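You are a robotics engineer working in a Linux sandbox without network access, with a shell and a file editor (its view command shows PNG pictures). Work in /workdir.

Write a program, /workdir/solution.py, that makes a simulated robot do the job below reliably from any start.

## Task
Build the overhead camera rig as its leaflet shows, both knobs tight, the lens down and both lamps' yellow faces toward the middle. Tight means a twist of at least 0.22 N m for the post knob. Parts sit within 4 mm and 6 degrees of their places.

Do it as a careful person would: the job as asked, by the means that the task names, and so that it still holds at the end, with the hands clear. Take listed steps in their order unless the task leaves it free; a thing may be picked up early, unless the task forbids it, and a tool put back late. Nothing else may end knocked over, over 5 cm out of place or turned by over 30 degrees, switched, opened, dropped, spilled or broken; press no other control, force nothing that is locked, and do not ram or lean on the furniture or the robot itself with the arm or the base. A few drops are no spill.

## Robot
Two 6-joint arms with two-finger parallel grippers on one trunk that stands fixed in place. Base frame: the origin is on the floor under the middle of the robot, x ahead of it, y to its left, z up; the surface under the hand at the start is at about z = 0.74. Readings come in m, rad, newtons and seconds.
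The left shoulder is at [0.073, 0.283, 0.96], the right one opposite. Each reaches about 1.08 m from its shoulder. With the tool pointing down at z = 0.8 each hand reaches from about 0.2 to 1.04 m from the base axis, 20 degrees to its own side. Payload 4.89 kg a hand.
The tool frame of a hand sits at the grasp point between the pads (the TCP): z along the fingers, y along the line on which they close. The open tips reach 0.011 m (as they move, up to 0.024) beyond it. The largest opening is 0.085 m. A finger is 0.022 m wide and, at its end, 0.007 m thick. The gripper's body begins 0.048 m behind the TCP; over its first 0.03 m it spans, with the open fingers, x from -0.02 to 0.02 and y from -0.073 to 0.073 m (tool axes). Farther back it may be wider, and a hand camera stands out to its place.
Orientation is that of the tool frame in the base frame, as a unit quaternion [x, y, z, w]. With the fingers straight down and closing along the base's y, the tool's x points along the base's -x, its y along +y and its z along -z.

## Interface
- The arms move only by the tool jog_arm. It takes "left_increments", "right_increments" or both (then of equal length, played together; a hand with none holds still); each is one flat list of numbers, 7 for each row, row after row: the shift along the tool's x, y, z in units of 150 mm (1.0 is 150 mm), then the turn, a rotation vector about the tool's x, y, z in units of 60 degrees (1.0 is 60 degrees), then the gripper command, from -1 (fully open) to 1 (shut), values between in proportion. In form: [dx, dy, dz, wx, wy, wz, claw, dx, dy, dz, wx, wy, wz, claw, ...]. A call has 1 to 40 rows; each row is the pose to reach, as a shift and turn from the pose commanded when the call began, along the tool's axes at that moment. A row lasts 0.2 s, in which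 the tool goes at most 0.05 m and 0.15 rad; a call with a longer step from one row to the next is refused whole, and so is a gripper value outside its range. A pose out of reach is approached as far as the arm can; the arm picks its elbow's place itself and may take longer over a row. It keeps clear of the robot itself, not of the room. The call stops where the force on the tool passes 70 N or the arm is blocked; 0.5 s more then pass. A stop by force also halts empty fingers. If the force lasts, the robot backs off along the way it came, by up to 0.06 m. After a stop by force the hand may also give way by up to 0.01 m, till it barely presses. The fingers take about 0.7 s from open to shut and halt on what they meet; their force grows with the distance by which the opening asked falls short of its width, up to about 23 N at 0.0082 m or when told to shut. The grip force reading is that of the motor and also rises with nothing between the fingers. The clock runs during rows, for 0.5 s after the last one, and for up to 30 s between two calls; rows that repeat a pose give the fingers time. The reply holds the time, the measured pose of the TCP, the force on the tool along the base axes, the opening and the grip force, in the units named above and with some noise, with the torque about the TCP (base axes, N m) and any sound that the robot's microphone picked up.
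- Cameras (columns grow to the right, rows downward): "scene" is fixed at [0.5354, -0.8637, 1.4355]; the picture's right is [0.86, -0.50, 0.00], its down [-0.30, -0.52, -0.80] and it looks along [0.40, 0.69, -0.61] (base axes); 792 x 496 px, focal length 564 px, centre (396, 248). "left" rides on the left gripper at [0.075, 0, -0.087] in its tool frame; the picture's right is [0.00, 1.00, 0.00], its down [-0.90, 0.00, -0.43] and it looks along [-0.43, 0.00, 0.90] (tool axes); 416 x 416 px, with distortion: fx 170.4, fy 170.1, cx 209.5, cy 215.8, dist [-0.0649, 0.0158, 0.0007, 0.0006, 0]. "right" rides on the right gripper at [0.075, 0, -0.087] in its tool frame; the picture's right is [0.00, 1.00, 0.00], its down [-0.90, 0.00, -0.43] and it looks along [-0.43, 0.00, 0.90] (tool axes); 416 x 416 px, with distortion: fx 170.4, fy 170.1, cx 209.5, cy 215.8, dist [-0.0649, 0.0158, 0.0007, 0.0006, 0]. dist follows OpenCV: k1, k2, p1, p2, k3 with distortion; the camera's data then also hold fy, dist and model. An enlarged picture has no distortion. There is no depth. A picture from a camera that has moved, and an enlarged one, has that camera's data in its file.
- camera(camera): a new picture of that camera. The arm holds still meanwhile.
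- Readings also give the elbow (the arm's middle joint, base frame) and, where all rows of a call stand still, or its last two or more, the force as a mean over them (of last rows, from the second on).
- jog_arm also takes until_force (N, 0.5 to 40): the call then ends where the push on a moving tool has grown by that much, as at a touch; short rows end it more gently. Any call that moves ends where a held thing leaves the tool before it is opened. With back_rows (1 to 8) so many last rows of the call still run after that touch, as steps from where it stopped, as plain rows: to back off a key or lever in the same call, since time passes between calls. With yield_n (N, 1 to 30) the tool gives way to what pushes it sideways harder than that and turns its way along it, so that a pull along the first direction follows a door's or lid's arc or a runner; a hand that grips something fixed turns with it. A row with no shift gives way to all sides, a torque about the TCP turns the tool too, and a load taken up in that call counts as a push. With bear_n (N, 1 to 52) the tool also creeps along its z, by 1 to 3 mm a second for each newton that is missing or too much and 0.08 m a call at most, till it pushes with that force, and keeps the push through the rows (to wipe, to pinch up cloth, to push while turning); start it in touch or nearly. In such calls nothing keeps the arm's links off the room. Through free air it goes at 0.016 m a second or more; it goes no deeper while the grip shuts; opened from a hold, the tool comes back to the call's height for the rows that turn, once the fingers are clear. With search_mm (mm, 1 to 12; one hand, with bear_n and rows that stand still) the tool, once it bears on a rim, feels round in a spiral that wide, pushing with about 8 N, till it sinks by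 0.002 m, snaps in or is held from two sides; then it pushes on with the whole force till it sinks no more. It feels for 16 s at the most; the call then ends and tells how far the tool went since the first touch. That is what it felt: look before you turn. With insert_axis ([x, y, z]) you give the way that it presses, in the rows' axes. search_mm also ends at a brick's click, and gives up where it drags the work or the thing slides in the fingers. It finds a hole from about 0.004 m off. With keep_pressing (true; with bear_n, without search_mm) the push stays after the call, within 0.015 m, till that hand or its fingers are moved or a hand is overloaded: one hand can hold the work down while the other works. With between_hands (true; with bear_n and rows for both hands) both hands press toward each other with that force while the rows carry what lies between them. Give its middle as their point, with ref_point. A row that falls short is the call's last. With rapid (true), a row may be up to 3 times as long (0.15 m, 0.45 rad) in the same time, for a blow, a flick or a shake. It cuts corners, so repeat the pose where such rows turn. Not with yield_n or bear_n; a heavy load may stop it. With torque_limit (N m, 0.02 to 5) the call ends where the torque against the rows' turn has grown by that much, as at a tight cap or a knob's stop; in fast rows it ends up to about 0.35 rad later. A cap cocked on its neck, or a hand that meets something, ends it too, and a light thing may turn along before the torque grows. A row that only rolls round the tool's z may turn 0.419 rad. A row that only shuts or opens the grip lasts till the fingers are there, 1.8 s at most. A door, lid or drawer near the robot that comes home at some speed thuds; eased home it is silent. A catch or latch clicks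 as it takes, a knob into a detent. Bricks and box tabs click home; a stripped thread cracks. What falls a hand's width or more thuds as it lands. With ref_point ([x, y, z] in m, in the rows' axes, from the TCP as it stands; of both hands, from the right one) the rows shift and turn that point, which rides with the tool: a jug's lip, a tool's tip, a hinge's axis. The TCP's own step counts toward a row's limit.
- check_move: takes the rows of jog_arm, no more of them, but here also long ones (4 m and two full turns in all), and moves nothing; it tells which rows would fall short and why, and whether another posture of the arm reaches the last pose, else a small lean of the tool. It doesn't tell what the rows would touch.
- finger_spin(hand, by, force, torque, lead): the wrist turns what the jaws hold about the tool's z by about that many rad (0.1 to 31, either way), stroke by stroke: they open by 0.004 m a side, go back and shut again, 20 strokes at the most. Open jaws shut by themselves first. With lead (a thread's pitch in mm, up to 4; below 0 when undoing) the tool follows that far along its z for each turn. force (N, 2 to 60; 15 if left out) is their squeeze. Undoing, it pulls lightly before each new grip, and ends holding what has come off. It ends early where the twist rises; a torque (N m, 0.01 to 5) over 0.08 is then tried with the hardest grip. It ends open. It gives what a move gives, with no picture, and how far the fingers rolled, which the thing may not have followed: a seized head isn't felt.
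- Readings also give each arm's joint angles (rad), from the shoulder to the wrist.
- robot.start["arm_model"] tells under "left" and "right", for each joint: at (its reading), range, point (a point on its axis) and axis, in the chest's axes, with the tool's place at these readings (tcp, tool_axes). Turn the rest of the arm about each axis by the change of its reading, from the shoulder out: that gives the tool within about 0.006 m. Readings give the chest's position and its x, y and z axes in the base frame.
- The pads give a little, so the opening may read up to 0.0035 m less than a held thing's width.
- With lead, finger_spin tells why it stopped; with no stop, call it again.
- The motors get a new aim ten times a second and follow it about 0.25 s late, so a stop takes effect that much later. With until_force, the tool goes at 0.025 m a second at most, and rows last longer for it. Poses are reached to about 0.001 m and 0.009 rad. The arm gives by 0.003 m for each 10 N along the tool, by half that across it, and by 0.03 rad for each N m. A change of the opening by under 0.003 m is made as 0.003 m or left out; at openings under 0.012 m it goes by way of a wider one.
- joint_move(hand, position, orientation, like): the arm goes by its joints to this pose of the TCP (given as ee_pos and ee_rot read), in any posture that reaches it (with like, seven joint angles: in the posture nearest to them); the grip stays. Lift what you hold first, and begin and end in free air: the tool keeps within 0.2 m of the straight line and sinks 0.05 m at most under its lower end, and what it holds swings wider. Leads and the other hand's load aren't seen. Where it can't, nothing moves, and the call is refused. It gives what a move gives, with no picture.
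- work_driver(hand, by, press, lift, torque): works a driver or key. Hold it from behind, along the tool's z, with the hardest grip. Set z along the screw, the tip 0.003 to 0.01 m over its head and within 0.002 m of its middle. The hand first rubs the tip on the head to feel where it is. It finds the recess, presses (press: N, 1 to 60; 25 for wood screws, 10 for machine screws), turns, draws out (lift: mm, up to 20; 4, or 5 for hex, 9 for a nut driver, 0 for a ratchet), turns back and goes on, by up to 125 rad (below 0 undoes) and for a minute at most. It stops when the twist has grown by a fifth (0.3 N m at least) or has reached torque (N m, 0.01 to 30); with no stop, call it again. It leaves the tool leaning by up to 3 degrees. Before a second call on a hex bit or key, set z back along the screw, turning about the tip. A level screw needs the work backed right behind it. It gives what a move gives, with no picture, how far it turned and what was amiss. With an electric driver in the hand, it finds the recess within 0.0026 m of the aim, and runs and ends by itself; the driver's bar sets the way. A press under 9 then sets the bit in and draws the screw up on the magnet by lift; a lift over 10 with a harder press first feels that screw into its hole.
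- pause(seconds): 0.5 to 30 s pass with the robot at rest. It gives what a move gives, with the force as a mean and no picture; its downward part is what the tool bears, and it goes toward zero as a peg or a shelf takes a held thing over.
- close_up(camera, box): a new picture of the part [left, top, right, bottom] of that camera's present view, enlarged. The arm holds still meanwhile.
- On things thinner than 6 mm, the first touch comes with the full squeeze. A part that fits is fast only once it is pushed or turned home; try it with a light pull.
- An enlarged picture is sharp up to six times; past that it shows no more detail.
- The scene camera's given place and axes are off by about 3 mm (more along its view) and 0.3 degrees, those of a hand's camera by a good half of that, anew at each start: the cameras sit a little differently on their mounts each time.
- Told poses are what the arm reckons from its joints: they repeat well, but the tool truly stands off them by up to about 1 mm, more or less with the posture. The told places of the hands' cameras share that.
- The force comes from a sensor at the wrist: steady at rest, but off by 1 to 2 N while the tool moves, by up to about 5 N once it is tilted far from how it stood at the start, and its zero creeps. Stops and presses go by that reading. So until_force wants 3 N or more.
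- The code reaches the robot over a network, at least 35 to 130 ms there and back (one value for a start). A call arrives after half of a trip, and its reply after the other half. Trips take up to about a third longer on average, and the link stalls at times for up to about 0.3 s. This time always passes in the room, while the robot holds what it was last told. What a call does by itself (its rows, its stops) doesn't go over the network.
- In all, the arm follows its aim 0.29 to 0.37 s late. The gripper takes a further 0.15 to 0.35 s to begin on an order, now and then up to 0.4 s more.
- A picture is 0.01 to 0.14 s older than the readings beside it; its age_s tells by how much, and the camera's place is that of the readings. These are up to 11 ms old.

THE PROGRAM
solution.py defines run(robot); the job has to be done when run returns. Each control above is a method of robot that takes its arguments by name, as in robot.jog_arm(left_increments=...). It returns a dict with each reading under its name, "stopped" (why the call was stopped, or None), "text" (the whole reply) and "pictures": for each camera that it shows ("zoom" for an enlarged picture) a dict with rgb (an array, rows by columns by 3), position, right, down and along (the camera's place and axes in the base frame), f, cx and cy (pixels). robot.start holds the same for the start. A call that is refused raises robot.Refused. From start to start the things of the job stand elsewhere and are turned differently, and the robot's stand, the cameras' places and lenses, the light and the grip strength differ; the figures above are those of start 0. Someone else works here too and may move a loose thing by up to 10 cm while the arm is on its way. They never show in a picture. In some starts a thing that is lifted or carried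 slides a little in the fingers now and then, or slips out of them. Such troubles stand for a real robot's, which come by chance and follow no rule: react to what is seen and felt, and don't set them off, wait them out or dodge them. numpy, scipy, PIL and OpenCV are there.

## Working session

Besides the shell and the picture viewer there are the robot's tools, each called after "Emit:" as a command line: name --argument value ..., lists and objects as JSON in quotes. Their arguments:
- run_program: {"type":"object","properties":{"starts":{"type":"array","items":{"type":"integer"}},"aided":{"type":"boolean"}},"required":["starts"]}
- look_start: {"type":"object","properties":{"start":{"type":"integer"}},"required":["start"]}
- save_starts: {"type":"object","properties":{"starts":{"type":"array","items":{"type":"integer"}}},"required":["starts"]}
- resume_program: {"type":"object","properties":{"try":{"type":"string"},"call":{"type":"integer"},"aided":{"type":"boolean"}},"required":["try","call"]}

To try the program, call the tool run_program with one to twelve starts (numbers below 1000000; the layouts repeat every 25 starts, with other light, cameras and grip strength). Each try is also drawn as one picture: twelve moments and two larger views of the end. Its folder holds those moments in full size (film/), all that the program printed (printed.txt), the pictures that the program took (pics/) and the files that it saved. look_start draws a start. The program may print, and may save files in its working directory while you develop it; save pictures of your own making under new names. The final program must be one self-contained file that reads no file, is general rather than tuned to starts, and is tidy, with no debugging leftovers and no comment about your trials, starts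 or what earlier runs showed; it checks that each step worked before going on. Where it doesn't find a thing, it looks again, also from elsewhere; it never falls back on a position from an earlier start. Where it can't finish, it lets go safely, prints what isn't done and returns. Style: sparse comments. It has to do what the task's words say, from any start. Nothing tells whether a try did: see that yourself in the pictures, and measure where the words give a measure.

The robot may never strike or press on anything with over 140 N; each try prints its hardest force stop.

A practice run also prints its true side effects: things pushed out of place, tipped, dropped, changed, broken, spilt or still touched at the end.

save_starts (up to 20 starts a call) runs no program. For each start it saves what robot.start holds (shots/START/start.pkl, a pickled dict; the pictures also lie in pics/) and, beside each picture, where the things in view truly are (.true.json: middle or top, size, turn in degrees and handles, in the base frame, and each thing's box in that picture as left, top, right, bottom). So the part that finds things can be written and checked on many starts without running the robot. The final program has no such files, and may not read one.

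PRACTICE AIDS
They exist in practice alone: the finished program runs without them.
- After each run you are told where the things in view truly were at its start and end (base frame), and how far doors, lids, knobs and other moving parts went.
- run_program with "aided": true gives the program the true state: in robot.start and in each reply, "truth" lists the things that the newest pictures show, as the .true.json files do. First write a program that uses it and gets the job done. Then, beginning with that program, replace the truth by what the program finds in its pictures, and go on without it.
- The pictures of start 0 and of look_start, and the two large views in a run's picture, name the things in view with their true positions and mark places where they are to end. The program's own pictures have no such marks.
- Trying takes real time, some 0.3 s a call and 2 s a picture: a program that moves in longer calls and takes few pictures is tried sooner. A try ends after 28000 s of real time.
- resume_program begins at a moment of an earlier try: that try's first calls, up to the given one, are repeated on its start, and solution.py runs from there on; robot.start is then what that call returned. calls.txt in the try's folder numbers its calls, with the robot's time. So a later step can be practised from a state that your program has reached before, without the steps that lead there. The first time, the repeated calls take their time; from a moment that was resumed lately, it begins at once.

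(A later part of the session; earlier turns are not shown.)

```bash
cd /workdir && cat src/50_arm.py src/55_plan.py
```

```text
# ---------------------------------------------------------------- driving an arm

class Trouble(Exception):
    """Something did not go as planned; a new look and a new try may mend it."""


def between(A, B, shares):
    shares = np.asarray(shares, float)[:, None]
    out = np.repeat(A[None], len(shares), axis=0)
    out[:, :3, :3] = A[:3, :3] @ rot(shares * rotvec(A[:3, :3].T @ B[:3, :3]))
    out[:, :3, 3] += shares * (B[:3, 3] - A[:3, 3])
    return out


def line(A, B, step):
    turn = norm(rotvec(A[:3, :3].T @ B[:3, :3]))
    count = int(max(norm(B[:3, 3] - A[:3, 3]) / step, turn / min(0.13, step * 8))) + 1
    return list(between(A, B, np.arange(1, count + 1) / count))


class Link:
    """The robot's controls, with its newest readings."""

    def __init__(self, robot):
        self.robot = robot
        self.readings = robot.start

    def call(self, control, **arguments):
        try:
            reply = getattr(self.robot, control)(**arguments)
        except self.robot.Refused as refusal:
            raise Trouble(f"{control} was refused: {refusal}") from None
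        if "t" in reply:
            self.readings = reply
        return reply

    def play(self, paths, **options):
        """Takes each arm through its tool poses and tells why it stopped early, if it did."""
        origins = {arm: arm.T for arm in paths}
        for first in range(0, len(next(iter(paths.values()))), 40):
            rows = {}
            for arm, path in paths.items():
                part = np.array(path[first:first + 40])
                steps = untwist(inverse(origins[arm]) @ part) / np.repeat([0.15, np.pi / 3], 3)
                rows[arm.name + "_increments"] = np.c_[steps, np.full(len(part), arm.claw)].ravel().tolist()
                origins[arm] = part[-1]
            stopped = self.call("jog_arm", **rows, **options)["stopped"]
            if stopped:
                return stopped
        return None


class Arm:
    def __init__(self, link, name):
        self.link, self.name = link, name
        self.side = 1 if name == "left" else -1
        self.bias = np.eye(4)
        self.lens = View(link.readings["pictures"][name], name)
        self.mount = self.told_mount = inverse(self.T) @ self.lens.told
        self.wood = None
        self.claw = -1.0
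        self.shut = False
        self.load = None
        self.held = self.gripped = None
        self.grip_width = self.clearest = 0.0

    def reading(self, what):
        return np.array(self.link.readings[f"{self.name}_{what}"], float)

    @property
    def T(self):
        return pose(Rotation.from_quat(self.reading("ee_rot")).as_matrix(), self.reading("ee_pos")) @ self.bias

    @property
    def joints(self):
        return solve_joints(self.side, self.T)[0]

    @property
    def width(self):
        return float(self.reading("grip_width"))

    @property
    def force(self):
        return self.reading("ft_force")

    @property
    def holds(self):
        return self.width > 0.4 * self.grip_width

    @property
    def balls(self):
        """Balls in the tool's frame that cover the gripper and its load."""
        balls = hand_balls(round(self.width / MM))
        if self.load is None:
            return balls
        own = self.load.kind.shape.balls
        return np.vstack([balls, np.c_[apply(self.held, own[:, :3]), own[:, 3]]])

    def play(self, path, **options):
        return self.link.play({self: path}, **options)

    def glide(self, T, step=0.015, hold=2, **options):
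        return self.play(line(self.T, T, step) + [T] * hold, **options)

    def jaws(self, width):
        self.claw, self.shut = float(np.clip(1 - 2 * width / OPEN, -1, 1)), False
        self.play([self.T])
        self.play([self.T] * 2)

    def grip(self, width=0.0):
        self.jaws(width)
        self.shut = True

    def pinches(self, shape, T):
        """Whether both pads would touch a shape at that pose."""
        half, end = self.width / 2 / MM, tip(self.width) / MM
        pads = [patch((-8, 0, 8), [k * half], end - np.arange(0, 36, 4)) for k in (-1, 1)]
        return all(shape.distance(apply(inverse(T) @ self.T, pad)).min() < 2.5 * MM for pad in pads)

    def settle(self, goal, point=(0, 0, 0)):
        """Trims the pose, in the steps that the arm can make, so that a point of the tool's frame comes right."""
        for _ in range(4):
            error = inverse(self.T) @ goal
            turn = rotvec(error[:3, :3])
            turn[np.abs(turn) < 0.0048] = 0
            shift = apply(error, point) - rot(turn) @ point
            shift[np.abs(shift) < 0.65 * MM] = 0
            if not (turn.any() or shift.any()):
                return
            self.glide(self.T @ pose(rot(turn), shift), step=0.008)

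    def picture(self, box):
        reply = self.link.call("close_up", camera=self.name, box=[int(v) for v in box])
        view = View(reply["pictures"]["zoom"], self.name)
        view.tool = view.told @ inverse(self.told_mount)
        self.bias = self.bias @ inverse(self.T) @ view.tool
        view.T = view.tool @ self.mount
        view.blinds = [(hand_shape(round(self.width / MM)), view.tool)]
        view.wood = self.wood
        return view

    def sees(self, tool, points, bodies):
        """Which of the points the camera would show with the tool at that pose."""
        self.lens.T = tool @ self.mount
        hidden = self.lens.hidden(points, [(hand_shape(round(self.width / MM)), tool), *bodies])
        return self.lens.inside(self.lens.project(points), 8) & ~hidden

    def look(self, points, margin=10):
        """An enlarged picture of those of the points that the camera sees."""
        self.lens.T = self.T @ self.mount
        uv = self.lens.project(points)
        uv = uv[self.lens.inside(uv) & ((points - self.lens.eye) @ self.lens.T[:3, 2] > 0.02)]
        if not len(uv):
            raise Trouble("the place is out of the camera's view")
        size = np.clip(np.ptp(uv, axis=0).max() + 2 * margin, 72, self.lens.size.min() - 4)
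        corner = np.clip((uv.min(0) + uv.max(0) - size) / 2, 2, self.lens.size - 2 - size)
        return self.picture([*corner, *(corner + size)])

    def calibrate(self):
        """Finds where the camera truly sits, from how it sees the open pads."""
        pads = pad_edges(round(self.width / MM, 1))
        view = self.look(apply(self.T, pads.points), margin=16)
        view.T, view.blinds = view.told, []
        fit = fit_edges(pads, self.T, [view], self.T, [7 * MM] * 3 + [0] * 3, [4 * MM] * 3 + [0.001] * 3)
        if fit.score > 0.45:
            self.mount = inverse(fit.T) @ view.told


# ---------------------------------------------------------------- free ways and grips

FAR = 0.06
BACK = 0.045
SLACKS = (0.024, 0.014, 0.008)


def arm_balls(side, q, balls):
    T, links = forward(side, q)
    return np.concatenate([apply(T, balls[:, :3]), links], axis=-2), np.r_[balls[:, 3], LINK_RADII]


def gap_to_parts(centres, radii, parts):
    points = centres.reshape(-1, 3)
    room = np.broadcast_to(radii + FAR, centres.shape[:-1]).flatten()
    for part in parts:
        shape = part.kind.shape
        near = np.flatnonzero(norm(points - part.middle) < room + norm(shape.bounds[1] - part.kind.middle))
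        room[near] = np.minimum(room[near], shape.distance(apply(inverse(part.T), points[near])))
    return (room.reshape(centres.shape[:-1]) - radii).min(-1)


def gap_to_table(centres, radii, table):
    return (table.distance(centres) - radii).min(-1)


def gap_to_balls(centres, radii, others, other_radii):
    large, other_large = radii > 0.013, other_radii > 0.013
    apart = norm(centres[..., large, None, :] - others[..., None, other_large, :])
    return (apart - radii[large, None] - other_radii[other_large]).min((-1, -2))


class Space:
    """The room round an arm with its load."""

    def __init__(self, arm, table, parts, other):
        self.side, self.balls, self.table, self.parts = arm.side, arm.balls, table, parts
        self.other = arm_balls(other.side, other.joints, other.balls)
        self.ceiling = TABLE + (0.095 if arm.load is None else 0.0)
        self.margins = (0.025, 0.01) if arm.load is None else (0.04, 0.022, 0.01)

    def gaps(self, q):
        centres, radii = arm_balls(self.side, q, self.balls)
        return np.stack([gap_to_parts(centres, radii, self.parts), gap_to_table(centres, radii, self.table),
                         gap_to_balls(centres, radii, *self.other) - 0.02,
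                         (centres[..., 2] - radii).min(-1) - self.ceiling + 0.02], axis=-1)

    def allows(self, tools, margin):
        q, spare = solve_joints(self.side, tools)
        return (spare > 0) & (self.gaps(q)[..., :3].min(-1) > margin)


class Router:
    """A way through free air, in straight stretches of the joints."""

    def __init__(self, space, start, goal):
        self.side, self.balls, self.gaps, self.margins = space.side, space.balls, space.gaps, space.margins
        self.tools = np.array([start, goal])
        self.ends, spare = solve_joints(self.side, self.tools)
        self.end_gaps = self.gaps(self.ends)
        if spare[1] < -6 * MM or self.end_gaps[1, :3].min() < -MM:
            raise Trouble("the hand has no room where it is to go")

    def clear(self, q, margin):
        away = norm(forward(self.side, q)[0][:, None, :3, 3] - self.tools[:, :3, 3])
        needed = (self.end_gaps - 1.5 * MM + away[..., None] * [0.15, 0.15, 0.15, 0.4]).min(1)
        return np.all(self.gaps(q) >= np.minimum(needed, margin), axis=-1)

    def stretch(self, a, b, step):
        centres = arm_balls(self.side, np.linspace(a, b, 5), self.balls)[0]
        return np.linspace(a, b, int(norm(np.diff(centres, axis=0)).max(1).sum() / step) + 2)

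    def stations(self):
        tools = []
        for share, turn in itertools.product((0, 0.5, 1), repeat=2):
            T = forward(self.side, self.ends[0] + turn * (self.ends[1] - self.ends[0]))[0]
            T[:3, 3] = self.tools[0, :3, 3] + share * (self.tools[1, :3, 3] - self.tools[0, :3, 3])
            inward = unit((shoulder(self.side) - T[:3, 3]) * [1, 1, 0])
            tools += [shifted(T, Z * rise + inward * back)
                      for rise in (0.0, 0.03, 0.07, 0.12, 0.19, 0.27) for back in (0, 0.06, 0.14, 0.24)]
        tools = np.array(tools)
        chance = np.random.default_rng(0)
        tools = np.concatenate([tools, shifted(tools, chance.normal(0, 0.06, (len(tools), 3)))])
        q, spare = solve_joints(self.side, tools)
        return q[(spare > 0) & (tools[:, 0, 3] > 0.36)]

    def corners(self, margin):
        if self.clear(self.stretch(*self.ends, 0.008), margin).all():
            return self.ends
        stations = self.stations()
        nodes = np.vstack([self.ends, stations[self.clear(stations, margin)]])
        places = np.c_[forward(self.side, nodes)[0][:, :3, 3], 0.1 * nodes[:, 3:]]
        lengths = norm(places[:, None] - places) + 0.05
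        checked = set()
        for _ in range(400):
            before = dijkstra(lengths, indices=1, return_predecessors=True)[1]
            if before[0] < 0:
                break
            way = [0]
            while way[-1] != 1:
                way.append(before[way[-1]])
            for i, j in zip(way, way[1:]):
                if (i, j) not in checked and not self.clear(self.stretch(nodes[i], nodes[j], 0.012), margin).all():
                    near = np.outer(*(np.exp(-norm(places - places[k]) / 0.07) for k in (i, j)))
                    lengths += 0.25 * (near + near.T) * (lengths > 0)
                    lengths[i, j] = lengths[j, i] = 0
                    break
                checked.add((i, j))
            else:
                return nodes[way]
        return None

    def rows(self):
        """Tool poses for the way, closer together where it is narrow."""
        corners = next((way for way in map(self.corners, self.margins) if way is not None), None)
        if corners is None:
            raise Trouble("there is no free way")
        rows = []
        for a, b in zip(corners, corners[1:]):
            q = self.stretch(a, b, 0.003)
            tools = forward(self.side, q)[0]
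            moves = untwist(inverse(tools[:-1]) @ tools[1:])
            room = ndimage.minimum_filter1d(self.gaps(q)[1:, :3].min(1), 11)
            pace = np.clip(0.008 + 0.6 * room, 0.008, 0.042)
            time = np.cumsum(np.maximum(norm(moves[:, :3]) / pace, norm(moves[:, 3:]) / (pace * 3)) + 1e-9)
            at = np.interp(np.linspace(0, time[-1], int(time[-1]) + 2)[1:], np.r_[0, time], np.linspace(0, 1, len(q)))
            rows += [*forward(self.side, a + at[:, None] * (b - a))[0], tools[-1], tools[-1]]
        return rows


@dataclass
class Grips:
    poses: np.ndarray
    widths: np.ndarray
    costs: np.ndarray


def make_grips(shape, pinches):
    found = []
    for pinch in pinches:
        axis = np.array(pinch.axis, float)
        down = unit(axis * axis[2] - Z)
        balls = hand_balls(round(pinch.width))
        body = balls[balls[:, 3] > 0.01]
        for flip, angle, reach in itertools.product((1, -1), range(0, 360, 10), pinch.reaches):
            z = rot(axis * angle * DEG) @ down
            G = pose(np.stack([np.cross(flip * axis, z), flip * axis, z], axis=1),
                     np.array(pinch.point) * MM - z * (tip(pinch.width * MM) - reach * MM))
            if (shape.distance(apply(G, body[:, :3])) - body[:, 3]).min() > 2 * MM:
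                found.append((G, pinch.width * MM, pinch.cost + 0.03 * (pinch.reaches[0] - reach)))
    return Grips(*map(np.array, zip(*found)))


@lru_cache
def grips_of(kind):
    return make_grips(kind.shape, kind.pinches)


def backed(T, by=BACK):
    return shifted(T, -by * T[..., :3, 2])


@dataclass
class Access:
    """For each grip on a part at some place: the cost of having the tool there, its pose and its opening."""
    costs: np.ndarray
    tools: np.ndarray
    openings: np.ndarray


def tool_access(side, tools, widths, rise, table, parts, supports=(), lenience=0.0):
    """Costs and openings for tool poses that are come to along the fingers and left upward, or the reverse."""
    stops = np.stack([tools, backed(tools, BACK / 2), backed(tools), shifted(tools, Z * rise / 2), shifted(tools, Z * rise)], 1)
    q, spare = solve_joints(side, stops)
    costs, openings = np.full(len(tools), np.inf), np.zeros(len(tools))
    others = [part for part in parts if part not in supports]
    possible = (spare.min(1) > -3 * lenience) & (tools[:, 2, 2] < 0.1) & (np.ptp(q[..., 5], axis=1) < 1)
    for width in np.unique(widths):
        chosen = np.flatnonzero(possible & (widths == width))
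        shut = arm_balls(side, q[chosen], hand_balls(round(width / MM)))
        low = np.minimum(gap_to_table(*shut, table), gap_to_parts(*shut, supports)).min(1, initial=1)
        body = (shut[0][..., shut[1] > 0.01, :], shut[1][shut[1] > 0.01])
        narrow = np.minimum(gap_to_parts(*shut, others), gap_to_table(*body, table) - 4 * MM).min(1, initial=1)
        keep = np.minimum(low - 1.4 * MM, narrow - 2.5 * MM) > -lenience
        chosen, narrow = chosen[keep], narrow[keep]
        for slack in SLACKS:
            opening = min(OPEN, width + slack)
            wide = arm_balls(side, q[chosen, :3], hand_balls(round(opening / MM)))
            low = np.minimum(gap_to_table(*wide, table), gap_to_parts(*wide, supports)).min(1, initial=1)
            room = np.minimum(narrow, gap_to_parts(*wide, others).min(1, initial=1))
            cost = 80 * (np.maximum(0.012 - room, 0) + 0.4 * (SLACKS[0] - slack)) ** 1.2
            cost = np.where(np.minimum(low - 1.4 * MM, room - 2.5 * MM) > -lenience, cost, np.inf)
            better = cost < costs[chosen]
            costs[chosen[better]], openings[chosen[better]] = cost[better], opening
    lean = np.arccos(np.clip(-tools[:, 2, 2], -1, 1))
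    strain = 15 * np.maximum(0.02 - spare.min(1), 0) + 0.04 * np.abs(q[:, 0, 5]) + 0.3 * q[:, 0, 4] ** 2
    return costs + 0.5 * lean ** 2 + strain, openings


def access(side, kind, T, rise, table, parts, supports=(), allowed=None):
    grips = grips_of(kind)
    chosen = np.arange(len(grips.costs)) if allowed is None else np.flatnonzero(allowed)
    tools = T @ kind.symmetries[:, None] @ grips.poses[chosen]
    costs, openings = (values.reshape(tools.shape[:2]) for values in tool_access(
        side, tools.reshape(-1, 4, 4), np.tile(grips.widths[chosen], kind.turns), rise, table, parts, supports))
    best = costs.argmin(0), np.arange(len(chosen))
    out = Access(np.full(len(grips.costs), np.inf), np.zeros_like(grips.poses), np.zeros(len(grips.costs)))
    out.costs[chosen], out.tools[chosen], out.openings[chosen] = costs[best], tools[best], openings[best]
    return out


@dataclass
class Carry:
    """One arm takes a part with the tool at one pose and lets go of it at another."""
    cost: float
    side: int
    width: float
    take: np.ndarray
    take_opening: float
    put: np.ndarray


def best_carry(side, kind, take, put):
    grips = grips_of(kind)
    costs = grips.costs + take.costs + put.costs
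    k = costs.argmin()
    return Carry(costs[k], side, grips.widths[k], take.tools[k], take.openings[k], put.tools[k])
```

```bash
cd /workdir && cat src/60_layout.py
```

```text
# ---------------------------------------------------------------- the leaflet, and where things are to go

LIFT = 0.03
HOVER = 0.014


@dataclass(eq=False)
class Seat:
    kind: Kind
    on: "Seat"
    T: np.ndarray
    part: Part = None
    studs: tuple = ()

    def nominal(self, base):
        return base if self.on is None else self.on.nominal(base) @ self.T

    @property
    def rise(self):
        return self.kind.depth * MM + HOVER


def leaflet():
    """The seats in the order of the steps. On the base, x points to the right and y to the back."""
    def seat(name, on, x, y, z, yaw=0):
        seats.append(Seat(KINDS[name], on, flat(x * MM, y * MM, z * MM, yaw * DEG)))
        return seats[-1]

    seats = []
    base = seat("base", None, 0, 0, 0)
    seat("dish", base, 0, 20, 12)
    lamps = [seat("lamp", base, side * 105, -35, 12, -side * 90) for side in (-1, 1)]
    for lamp in lamps:
        seat("hood", lamp, 0, 0, 52)
    posts = [seat("post", base, side * 150, 20, 12) for side in (-1, 1)]
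    bar = seat("bar", base, 0, 20, 182)
    bar.studs = posts
    for post in posts:
        seat("knob", post, 0, 0, 180)
    seat("camera", seat("cradle", bar, 0, 0, 10), 0, 0, -14)
    seat("windscreen", seat("microphone", bar, 100, 0, 10), 0, 0, 40)
    return seats


SOCKETS = np.array([[-150, 20, 28], [150, 20, 28]]) * MM
SIDES = (1, -1)


def shoulder_distance(points):
    return np.min([norm((points - shoulder(side))[..., :2]) for side in SIDES], axis=0)


def is_upright(tools):
    return tools[..., 2, 2] < -0.999


class Layout:
    """What stands where, and plans that follow from that."""

    def __init__(self):
        self.table = Table()
        self.parts = []
        self.seats = leaflet()

    @property
    def base(self):
        return self.seats[0].part

    @property
    def rig(self):
        return [seat.part for seat in self.seats if seat.part]

    @property
    def loose(self):
        return [part for part in self.parts if part not in self.rig]

    @property
    def missing(self):
        return [kind for kind in KINDS.values() for _ in range(kind.count - sum(p.kind is kind for p in self.parts))]

    def besides(self, part):
        return [other for other in self.parts if other is not part]

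    def forget(self, part):
        self.parts = self.besides(part)

    def move(self, part, T):
        """Gives a part a new pose, and with it all that is mounted on it."""
        for seat in self.seats:
            if seat.part and seat.on and seat.on.part is part:
                self.move(seat.part, T @ inverse(part.T) @ seat.part.T)
        part.T = T

    def at_step(self, seat, base, part):
        """The rig and the other loose parts as they will stand when it is this seat's turn."""
        earlier = self.seats[:self.seats.index(seat)]
        gone = [kind for kind in KINDS.values() if all(s in earlier for s in self.seats if s.kind is kind)]
        rig = [Part(s.kind, s.nominal(base)) for s in earlier]
        return rig, [other for other in self.loose if other is not part and other.kind not in gone]

    def takes(self, part, T, parts, allowed=None):
        return {side: access(side, part.kind, T, LIFT, self.table, parts,
                             allowed=None if allowed is None else np.isfinite(allowed[side].costs)) for side in SIDES}

    def puts(self, seat, base, rig, loose):
        supports = [part for part in rig if part.kind is seat.on.kind]
        allowed = is_upright(grips_of(seat.kind).poses) if seat.kind.name == "knob" else None
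        return {side: access(side, seat.kind, seat.nominal(base), seat.rise, self.table, rig + loose, supports, allowed)
                for side in SIDES}

    @staticmethod
    def carry(kind, takes, puts):
        return min((best_carry(side, kind, takes[side], puts[side]) for side in SIDES), key=lambda carry: carry.cost)

    def direct(self, part, seat, base):
        rig, loose = self.at_step(seat, base, part)
        puts = self.puts(seat, base, rig, loose)
        return self.carry(part.kind, self.takes(part, part.T, rig + loose, puts), puts)

    def order_twins(self):
        """Of two like seats, the one farther from the parts comes first, so that the other is not in the way."""
        def rank(seat):
            places = [part.middle for part in self.parts if part.kind is seat.kind]
            return list(KINDS).index(seat.kind.name), -norm(seat.nominal(self.base.T)[:3, 3] - np.mean(places, axis=0))
        self.seats = sorted(self.seats, key=rank)

    def pairing(self, kind):
        """The open seats of a kind, each with the loose part that suits it best and the direct carry."""
        seats = [seat for seat in self.seats if seat.kind is kind and not seat.part]
        parts = [part for part in self.loose if part.kind is kind]
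        carries = {(seat, part): self.direct(part, seat, self.base.T) for seat in seats for part in parts}
        order = min(itertools.permutations(parts), key=lambda order: sum(min(carries[pair].cost, 4) for pair in zip(seats, order)))
        return [(seat, part, carries[seat, part]) for seat, part in zip(seats, order)]

    def shut_in(self, part, seat):
        """Whether the rig will keep the hands from a part when its turn comes."""
        takes = self.takes(part, part.T, sum(self.at_step(seat, self.base.T, part), []))
        return min((take.costs + grips_of(part.kind).costs).min() for take in takes.values()) > 1.5

    def free_places(self, part, goal, parts, rest):
        """Poses on the table with room round them, the handiest first."""
        kind = part.kind
        spots = np.array(list(itertools.product(np.arange(0.63, 1.0, 0.015), np.arange(-0.62, 0.5, 0.02))))
        turns = kind.turns if abs(rot(rest)[2, 2]) > 0.9 else 1
        yaws = [0.0] if turns > 4 else np.arange(0, 2 * np.pi / turns, np.pi / 6)
        turned = twist(np.outer(yaws, [0, 0, 0, 0, 0, 1])) @ kind.resting(rest)
        places = shifted(np.tile(turned, (len(spots), 1, 1)), np.repeat(np.c_[spots, np.full(len(spots), TABLE)], len(yaws), 0))
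        balls = kind.shape.balls[::1 + len(kind.shape.balls) // 50]
        centres = apply(places, np.vstack([balls[:, :3], kind.shape.corners[:4]]))
        radii = np.r_[balls[:, 3], np.zeros(4)]
        middles = apply(places, kind.middle[None])[:, 0]
        keep = self.table.covers(centres, 8 * MM).all(1) & (shoulder_distance(middles) < 0.9)
        places, centres, middles = places[keep], centres[keep], middles[keep]
        room = np.minimum(gap_to_parts(centres, radii, parts), self.table.clutter(centres).min(1) - 0.02)
        costs = 25 * np.maximum(0.05 - room, 0) + 0.7 * norm(middles - part.middle) + 0.7 * norm(middles - goal[:3, 3])
        costs += 5 * np.maximum(0.67 - middles[:, 0], 0) + 5 * np.maximum(shoulder_distance(middles) - 0.8, 0)
        costs[room < 0.014] = np.inf
        while len(costs) and np.isfinite(costs.min()):
            k = costs.argmin()
            yield costs[k], places[k]
            alike = np.sum(places[:, :3, :3] * places[k, :3, :3], axis=(1, 2)) > 2.9
            costs[(norm(middles - middles[k]) < 0.05) & alike] = np.inf
            costs += 0.15 * alike + 0.15 * (norm(middles - middles[k]) < 0.05)

    def staging(self, part, seat, base, keep_out=()):
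        """The cheapest way to set a part down where it is not in the way and can later go to its seat."""
        rig, loose = self.at_step(seat, base, part)
        now = self.besides(part)
        takes, puts = self.takes(part, part.T, now), self.puts(seat, base, rig, loose)
        best = np.inf, None, None
        places = self.free_places(part, seat.nominal(base), [*now, *keep_out, *rig[:1]], part.kind.rests[0])
        for tried, (cost, place) in enumerate(itertools.islice(places, 60)):
            if best[0] < 1 + 0.15 * tried:
                break
            first = self.carry(part.kind, takes, self.takes(part, place, now, takes))
            if cost + first.cost < best[0]:
                cost += first.cost + self.carry(part.kind, self.takes(part, place, rig + loose, puts), puts).cost
                best = min(best, (cost, first, place), key=lambda option: option[0])
        return best

    def base_way(self):
        """Poses through which to slide the base so that its knobs come within reach, and what lies in that way."""
        start = pulled = self.base.T
        along = start[:3, 0] * -np.sign(start[0, 0])
        while shoulder_distance(apply(pulled, SOCKETS)).max() > 0.985 and abs(along[0]) > 0.5:
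            pulled = shifted(pulled, 0.02 * along)
        yaws = [turn + tilt * DEG for turn in (np.pi / 2, -np.pi / 2) for tilt in (-6, 0, 6)
                if abs(wrap(turn - yaw_of(start))) < 2.1]
        goals = np.array([start] + [flat(x, y, start[2, 3], yaw) for x in np.arange(0.74, 0.88, 0.01)
                                    for y in np.arange(-0.16, 0.13, 0.01) for yaw in yaws])
        knobs = apply(goals, SOCKETS)
        goals = goals[(shoulder_distance(knobs).max(1) < 0.857) & (shoulder_distance(knobs.mean(1)) < 0.88)]
        outline = np.c_[rectangle(170, 70, 6) * MM]
        options = []
        for goal in goals:
            way = np.concatenate([between(start, pulled, np.linspace(0, 1, 4)), between(pulled, goal, np.linspace(0, 1, 9))])
            corners = apply(way, outline)
            if self.table.covers(corners, 5 * MM).all() and self.table.clutter(corners).min() > 0.012:
                travel = norm(corners[-1] - corners[0]).max()
                gaps = [self.gap_to_way(part, way) for part in self.loose] if travel > MM else []
                blockers = [part for part, gap in zip(self.loose, gaps) if gap < 0.014]
                tight = sum(30 * (0.03 - gap) for gap in gaps if 0.014 <= gap < 0.03)
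                options.append((len(blockers) + 4 * travel + tight, pulled, goal, way, blockers))
        if not options:
            raise Trouble("the base cannot be brought within reach")
        return min(options, key=lambda option: option[0])[1:]

    def gap_to_way(self, part, way):
        balls = part.kind.shape.balls
        local = np.abs(apply(inverse(way), apply(part.T, balls[:, :3]))[..., :2])
        gaps = (norm(np.maximum(local - [0.17, 0.07], 0)) - balls[:, 3]).min(1)
        return min(gaps[-1] - (6 * MM if part.kind.name == "bar" else 0), gaps.min() + 6 * MM)

    def socket_grips(self, side, socket, way):
        """Tool poses along the way, and what each grip costs up to each of its poses."""
        grips = make_grips(self.base.kind.shape, [Pinch(SOCKETS[socket] / MM, axis, 30.8, (9, 5)) for axis in (X, Y)])
        tools = way[:, None] @ grips.poses
        costs, openings = (values.reshape(tools.shape[:2]) for values in tool_access(
            side, tools.reshape(-1, 4, 4), np.tile(grips.widths, len(way)), 0.0, self.table, self.besides(self.base)))
        roll = solve_joints(side, tools)[0][..., 5]
        costs[1:][np.abs(np.diff(roll, axis=0)) > 1] = np.inf
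        return tools, np.maximum.accumulate(costs + grips.costs, axis=0), openings

    def drag(self, goal, hands):
        """For the longest stretch toward the goal that one hold allows: each side's tool poses and openings."""
        way = between(self.base.T, goal, np.linspace(0, 1, 7))
        grips = {key: self.socket_grips(*key, way) for key in itertools.product(SIDES, (0, 1))}
        teams = [((1, 0), (-1, 1)), ((1, 1), (-1, 0))] if hands == 2 else [(key,) for key in grips]
        for last in range(len(way) - 1, 0, -1):
            options = []
            for team in teams:
                for choice in itertools.product(*[np.argsort(grips[key][1][last])[:8] for key in team]):
                    cost = sum(grips[key][1][last, k] for key, k in zip(team, choice))
                    options.append((cost, {key[0]: (grips[key][0][:last + 1, k], grips[key][2][:last + 1, k])
                                           for key, k in zip(team, choice)}))
            for cost, holds in sorted(options, key=lambda option: option[0]):
                if not np.isfinite(cost):
                    break
                bodies = [arm_balls(side, solve_joints(side, np.concatenate([tools, backed(tools)]))[0], hand_balls(60))
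                          for side, (tools, _) in holds.items()]
                if hands == 1 or gap_to_balls(*bodies[0], *bodies[1]).min() > 0.03:
                    return way[:last + 1], holds
        raise Trouble("the base cannot be taken by its sockets")
```

```bash
cd /workdir && cat src/70_hands.py
```

```text
# ---------------------------------------------------------------- looking closely, taking and putting

VIEW_OFFSETS = np.array(list(itertools.product((BACK, 0.075), (0, 0.03, 0.07), (0, -0.04, 0.04), (0.028, 0.014, 0))))
SPIN, PITCH, TIGHT = 14.0, 1.25 * MM, 0.45
HOPS = np.vstack([np.zeros((1, 3)), circle(2.2, 0, n=6)[[0, 3, 1, 4, 2, 5]], circle(4.2, 0, n=10)]) * MM


class Lost(Trouble):
    def __init__(self, part):
        super().__init__(f"the {part.kind.name} is not where it was")
        self.part = part


def nearest_alike(kind, T, reference):
    copies = T @ kind.symmetries
    return copies[np.sum(copies[:, :3, :3] * reference[:3, :3], axis=(1, 2)).argmax()]


def apart(kind, A, B):
    """How far two poses of a part differ, in place and in angle."""
    A = nearest_alike(kind, A, B)
    angle = angle_between(A[:3, 2], B[:3, 2]) if kind.turns > 4 else norm(rotvec(A[:3, :3].T @ B[:3, :3]))
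    return norm(apply(A, kind.middle) - apply(B, kind.middle)), angle


def padded(points, margin):
    return np.vstack([points + margin * d for d in (X, Y, Z, -X, -Y, -Z)])


def outline_of(part):
    corners = part.kind.shape.corners
    return apply(part.T, corners[::1 + len(corners) // 60])


class Hands:
    def __init__(self, robot):
        self.link = Link(robot)
        self.arms = {arm.side: arm for arm in (Arm(self.link, name) for name in HANDS)}
        self.layout = Layout()

    def space(self, arm):
        return Space(arm, self.layout.table, self.layout.besides(arm.load), self.arms[-arm.side])

    def go(self, arm, T):
        stopped = arm.play(Router(self.space(arm), arm.T, T).rows())
        if stopped or norm(arm.T[:3, 3] - T[:3, 3]) > 0.01:
            raise Trouble(f"the {arm.name} arm did not arrive ({stopped})")

    def park(self, arm):
        T = pose(DOWN, (0.44, arm.side * 0.6, 1.06))
        if norm(arm.T[:3, 3] - T[:3, 3]) > 0.02:
            self.go(arm, T)

    def engage(self, side, opening):
        """The arm of that side, with the other one out of its way."""
        self.park(self.arms[-side])
        self.arms[side].jaws(opening)
        return self.arms[side]

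    def bodies_besides(self, *parts):
        return [part.body for part in self.layout.parts if part not in parts]

    def stereo(self, arm, tools, part, points, margin):
        """Two enlarged pictures of points on a part, from either side of a spot near one of the tool poses."""
        offsets = np.tile(VIEW_OFFSETS, (len(tools), 1))
        back, rise, along, aside = offsets.T[..., None]
        tools = np.repeat(tools, len(VIEW_OFFSETS), axis=0)
        tools = shifted(tools, Z * rise - tools[:, :3, 2] * back + tools[:, :3, 0] * along)
        pairs = np.stack([shifted(tools, side * tools[:, :3, 1] * aside) for side in SIDES], axis=1)
        costs = 5 * norm((tools @ arm.mount)[:, :3, 3] - points.mean(0)) - 30 * aside[:, 0] + 2 * np.abs(along[:, 0])
        costs[~self.space(arm).allows(pairs, 0.012).all(1)] = np.inf
        best, bodies = (np.inf, backed(np.stack([tools[0]] * 2), 0)), self.bodies_besides(part)
        for k in np.argsort(costs):
            if costs[k] >= best[0]:
                break
            hidden = 1 - np.mean([arm.sees(T, points, bodies) for T in pairs[k]])
            best = min(best, (costs[k] + 1.5 * hidden + 9 * (hidden > 0.97), pairs[k]), key=lambda option: option[0])
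        views = []
        for T in sorted(best[1], key=lambda T: norm(T[:3, 3] - arm.T[:3, 3])):
            self.go(arm, T)
            views.append(arm.look(padded(points, margin), margin=2))
        return views

    def measure_loose(self, arm, part, tool):
        """Measures a loose part anew from close by; tells whether it lay about as thought."""
        views = self.stereo(arm, [tool], part, outline_of(part), 12 * MM)
        level = abs(outline_of(part)[:, 2].min() - TABLE) < 5 * MM and not part.askew
        found = fit_resting(part.kind, part.T, views, self.bodies_besides(part), 8 * MM, True, 3 * MM, 1e-4 if level else 0.1)
        seen = max(found, key=lambda other: other.score * (1 if apart(part.kind, other.T, part.T)[1] < 1 else 0.8))
        T = nearest_alike(part.kind, seen.T, part.T)
        note("  loose", part.kind.name, [round(other.score, 2) for other in found], step(flat(*part.middle), T, part.T))
        if seen.score < 0.2:
            raise Lost(part)
        shift, turn = apart(part.kind, T, part.T)
        self.layout.move(part, T)
        return shift < 7 * MM and turn < 8 * DEG

    def measure_fixed(self, arm, part, tools, site, radius):
        """The pose of a part of the rig as this arm sees it round the site."""
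        shape = part.kind.shape
        points = apply(part.T, shape.corners)
        points = points[norm(points - site) < radius]
        views = self.stereo(arm, tools, part, points[::1 + len(points) // 40], 8 * MM)
        tilt = MM / norm(shape.bounds[1] - part.kind.middle)
        frame = pose(None, site)
        turn = np.pi / 5 if part.kind.name == "knob" else 0.0
        fit = fit_edges(shape, part.T, views, frame, [4.5 * MM] * 3 + [0, 0, turn],
                        [3 * MM] * 3 + [tilt, tilt, 2 * tilt + turn], self.bodies_besides(part))
        note("  fixed", part.kind.name, round(fit.score, 2), fit.count, step(frame, fit.T, part.T), fit.sigma[:3] * 1000)
        return fit

    def check_load(self, arm):
        """Makes sure that the load is still held, and follows it if it has slid; tells whether it has."""
        part, shape = arm.load, arm.load.kind.shape
        if not arm.holds:
            raise Trouble(f"the {part.kind.name} has left the fingers")
        part.T = arm.T @ arm.held
        frame = arm.T @ flat(0, 0, tip(arm.width) - 8 * MM)
        play = 0.03 if part.kind.name == "dish" else 0.008
        loose = [4 * MM, 0.5 * MM, 4 * MM, play, 0.1, play]
        view = arm.look(padded(outline_of(part), 6 * MM), margin=2)
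        firm = refine_edges(shape, part.T, [view], frame, [0.4 * MM] * 3 + [0.005] * 3)
        fit = fit_edges(shape, part.T, [view], frame, [6 * MM, 0, 6 * MM, 0, 6 * DEG, 0], loose)
        if fit.score < 0.5:
            view = arm.look(padded(outline_of(part), 0.035), margin=2)
            wide = fit_edges(shape, shifted(part.T, -Z * 0.01), [view], frame, [0.025, 0, 0.03, 0, 0.6, 0],
                             [0.03, 0.5 * MM, 0.03, play, 0.5, play])
            view = arm.look(padded(outline_of(Part(part.kind, wide.T)), 6 * MM), margin=2)
            wide = refine_edges(shape, wide.T, [view], frame, loose)
            note("  wide", round(wide.score, 2), wide.count, arm.pinches(shape, wide.T), step(frame, wide.T, part.T))
            if arm.pinches(shape, wide.T) and wide.count > 0.4 * fit.count and wide.score > fit.score + 0.04:
                fit = wide
        slid = fit.score > 1.15 * firm.score + 0.03
        T = fit.T if slid else firm.T
        note("  load", "SLID" if slid else "", round(firm.score, 2), round(fit.score, 2), step(frame, firm.T, part.T), step(frame, fit.T, part.T), arm.width, arm.force)
        if fit.score < 0.22:
            raise Trouble(f"the {part.kind.name} does not show in the fingers")
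        if norm(outline_of(Part(part.kind, T)) - outline_of(part)).max() > 0.6 * MM:
            part.T, arm.held = T, inverse(arm.T) @ T
        return slid

    def close_in(self, arm, part, goal):
        self.go(arm, backed(goal))
        view = arm.look(padded(outline_of(part), 8 * MM))
        last = refine_edges(part.kind.shape, part.T, [view], pose(None, goal[:3, 3]), [MM] * 3 + [0.005] * 3, self.bodies_besides(part))
        note("  last", round(last.score, 2), last.count)
        if last.count > 30 and last.score < 0.2:
            raise Lost(part)
        start = backed(goal, 0.028)
        stopped = arm.glide(start, step=0.005, until_force=8)
        if not stopped:
            arm.settle(start)
            stopped = arm.glide(shifted(arm.T, goal[:3, 3] - arm.T[:3, 3]), step=0.004, until_force=6)
        if stopped:
            arm.glide(backed(goal))
            raise Trouble("the fingers met something")

    def take(self, arm, part, carry):
        """Lifts a part; tells if instead it lay so differently that a new plan is needed."""
        grip = inverse(part.T) @ carry.take
        if not self.measure_loose(arm, part, carry.take):
            return False
        self.close_in(arm, part, part.T @ grip)
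        arm.grip(carry.width - 3 * MM if part.kind.soft else 0)
        note("  grip", arm.name, arm.width, carry.width, untwist(inverse(part.T @ grip) @ arm.T) * 1000)
        if not -0.2 * carry.width - 3 * MM < arm.width - carry.width < 3 * MM:
            raise Trouble(f"the fingers did not get the {part.kind.name}")
        arm.load, arm.grip_width = part, arm.width
        arm.held = twist(untwist(inverse(arm.T) @ part.T @ grip) * [1, 0, 1, 0, 1, 0]) @ inverse(grip)
        arm.glide(shifted(arm.T, Z * LIFT), step=0.008)
        self.check_load(arm)
        return True

    def way_to_put(self, arm, T, rise, support=None):
        """The cost, the part's pose and the opening for putting the load at a pose with the hold it has."""
        kind, parts = arm.load.kind, self.layout.besides(arm.load)
        copies = T @ kind.symmetries
        supports = [part for part in parts if support and part.kind is support]
        costs, openings = tool_access(arm.side, copies @ inverse(arm.held), np.full(len(copies), arm.width), rise,
                                      self.layout.table, parts, supports, lenience=1.4 * MM)
        return costs.min(), copies[costs.argmin()], openings[costs.argmin()]

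    def bring(self, arm, T, height, support=None):
        """Carries the load to that height over a pose, high at first in case it has slid."""
        for _ in range(5):
            cost, T, opening = self.way_to_put(arm, T, height, support)
            if not np.isfinite(cost):
                break
            tools = np.array([shifted(T, Z * (height + extra)) @ inverse(arm.held) for extra in (0.035, 0.02, 0.008, 0)])
            allowed = self.space(arm).allows(tools, 0.0)
            self.go(arm, tools[allowed.argmax() if allowed.any() else -1])
            if self.check_load(arm):
                continue
            stopped = arm.glide(tools[-1], step=0.005, until_force=6)
            if not self.check_load(arm) and not stopped:
                return T, opening
        raise Trouble(f"the {arm.load.kind.name} cannot be put as it is held")

    def lower(self, arm, by, force):
        return arm.glide(shifted(arm.T, -Z * by), step=0.0013, hold=0, until_force=force)

    def let_go(self, arm, opening):
        arm.jaws(opening)
        arm.load = None
        arm.glide(backed(arm.T), step=0.01)

    def set_down(self, arm, place):
        part = arm.load
        place, opening = self.bring(arm, place, 8 * MM)
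        self.lower(arm, 14 * MM, 4)
        note("  set down", (arm.T @ arm.held)[2, 3] - place[2, 3], arm.force)
        tool = arm.T
        self.let_go(arm, opening)
        part.T, part.askew = place, False
        self.measure_loose(arm, part, tool)

    def set_aside(self, arm):
        """Lays the load on a free place, whichever way the hold allows."""
        part = arm.load
        arm.glide(shifted(arm.T, Z * (part.kind.depth * MM + HOVER)), step=0.004, until_force=12)
        self.check_load(arm)
        for rest in part.kind.rests:
            for _, place in itertools.islice(self.layout.free_places(part, part.T, self.layout.besides(part), rest), 40):
                if self.way_to_put(arm, place, LIFT)[0] < 1.5:
                    return self.set_down(arm, place)
        raise Trouble(f"there is no place for the {part.kind.name}")

    def drop_off(self, arm):
        """Lowers a load of unknown pose over a free place till it touches, and lets go."""
        part = arm.load
        for _, place in itertools.islice(self.layout.free_places(part, part.T, self.layout.besides(part), part.kind.rests[0]), 40):
            T = pose(arm.T[:3, :3], apply(place, part.kind.middle) * [1, 1, 0] + Z * (TABLE + 0.15))
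            if self.space(arm).allows(np.array([T, shifted(T, -Z * 0.06)]), 0.01).all():
                self.go(arm, T)
                break
        for _ in range(4):
            if arm.glide(shifted(arm.T, -Z * 0.06), step=0.002, hold=0, until_force=5):
                break
        self.layout.forget(part)
        self.let_go(arm, min(OPEN, arm.width + SLACKS[0]))

    def insert(self, arm, home):
        """Lowers the load into its seat; where it meets the rim, it tries the places round about."""
        kind = arm.load.kind
        depth, seated = kind.depth * MM, kind.proud * MM + 2.2 * MM

        def height():
            return (arm.T @ arm.held)[2, 3] - home[2, 3]

        ahead = arm.T[:3, 0] - arm.T[:3, 2] * np.sign(arm.T[2, 0])
        for hop in apply(flat(0, 0, 0, np.arctan2(ahead[1], ahead[0])), HOPS):
            entry = shifted(home, hop + Z * (depth + 5 * MM)) @ inverse(arm.held)
            arm.glide(entry, step=0.005)
            arm.settle(entry, arm.held[:3, 3])
            off = step(home, arm.T @ arm.held, home)
            stopped = self.lower(arm, depth + 11 * MM, 4 if kind.soft else 7)
            note("  probe", hop[:2] * 1000, off, "->", round(height() * 1000, 1), bool(stopped))
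            if seated < height() < depth - 4 * MM:
                stopped = self.lower(arm, height() + 9 * MM, 7 if kind.soft else 25)
                note("  push", round(height() * 1000, 1), bool(stopped))
            if not stopped or not arm.holds:
                self.check_load(arm)
            if height() < -4 * MM:
                raise Trouble(f"the {kind.name} did not meet its seat")
            if height() < seated:
                return
            arm.glide(shifted(arm.T, Z * (depth + 5 * MM - height())), step=0.005)
            self.check_load(arm)
        raise Trouble(f"the {kind.name} does not go into its seat")

    def tighten(self, arm, home):
        """Spins the knob down its stud, with the hand set right over it again after each few turns."""
        top = (arm.T[2, 3] - home[2, 3]) - arm.load.kind.proud * MM
        arm.load = None
        for spins in range(1, 8):
            reply = self.link.call("finger_spin", hand=arm.name, by=SPIN, force=15, torque=TIGHT, lead=PITCH / MM)
            arm.claw = 1 - 2 * arm.width / OPEN
            note("  spin", (arm.T[:3, 3] - home[:3, 3]) * 1000, reply["fingers rolled"], reply["stopped"])
            if reply["stopped"]:
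                return "torque" in reply["stopped"]
            left = max(0.0, KINDS["knob"].proud * MM - spins * SPIN / (2 * np.pi) * PITCH)
            arm.glide(flat(*(home[:3, 3] + Z * (top + left)), yaw_of(arm.T @ pose(DOWN))) @ pose(DOWN), step=0.004)
        return False
```

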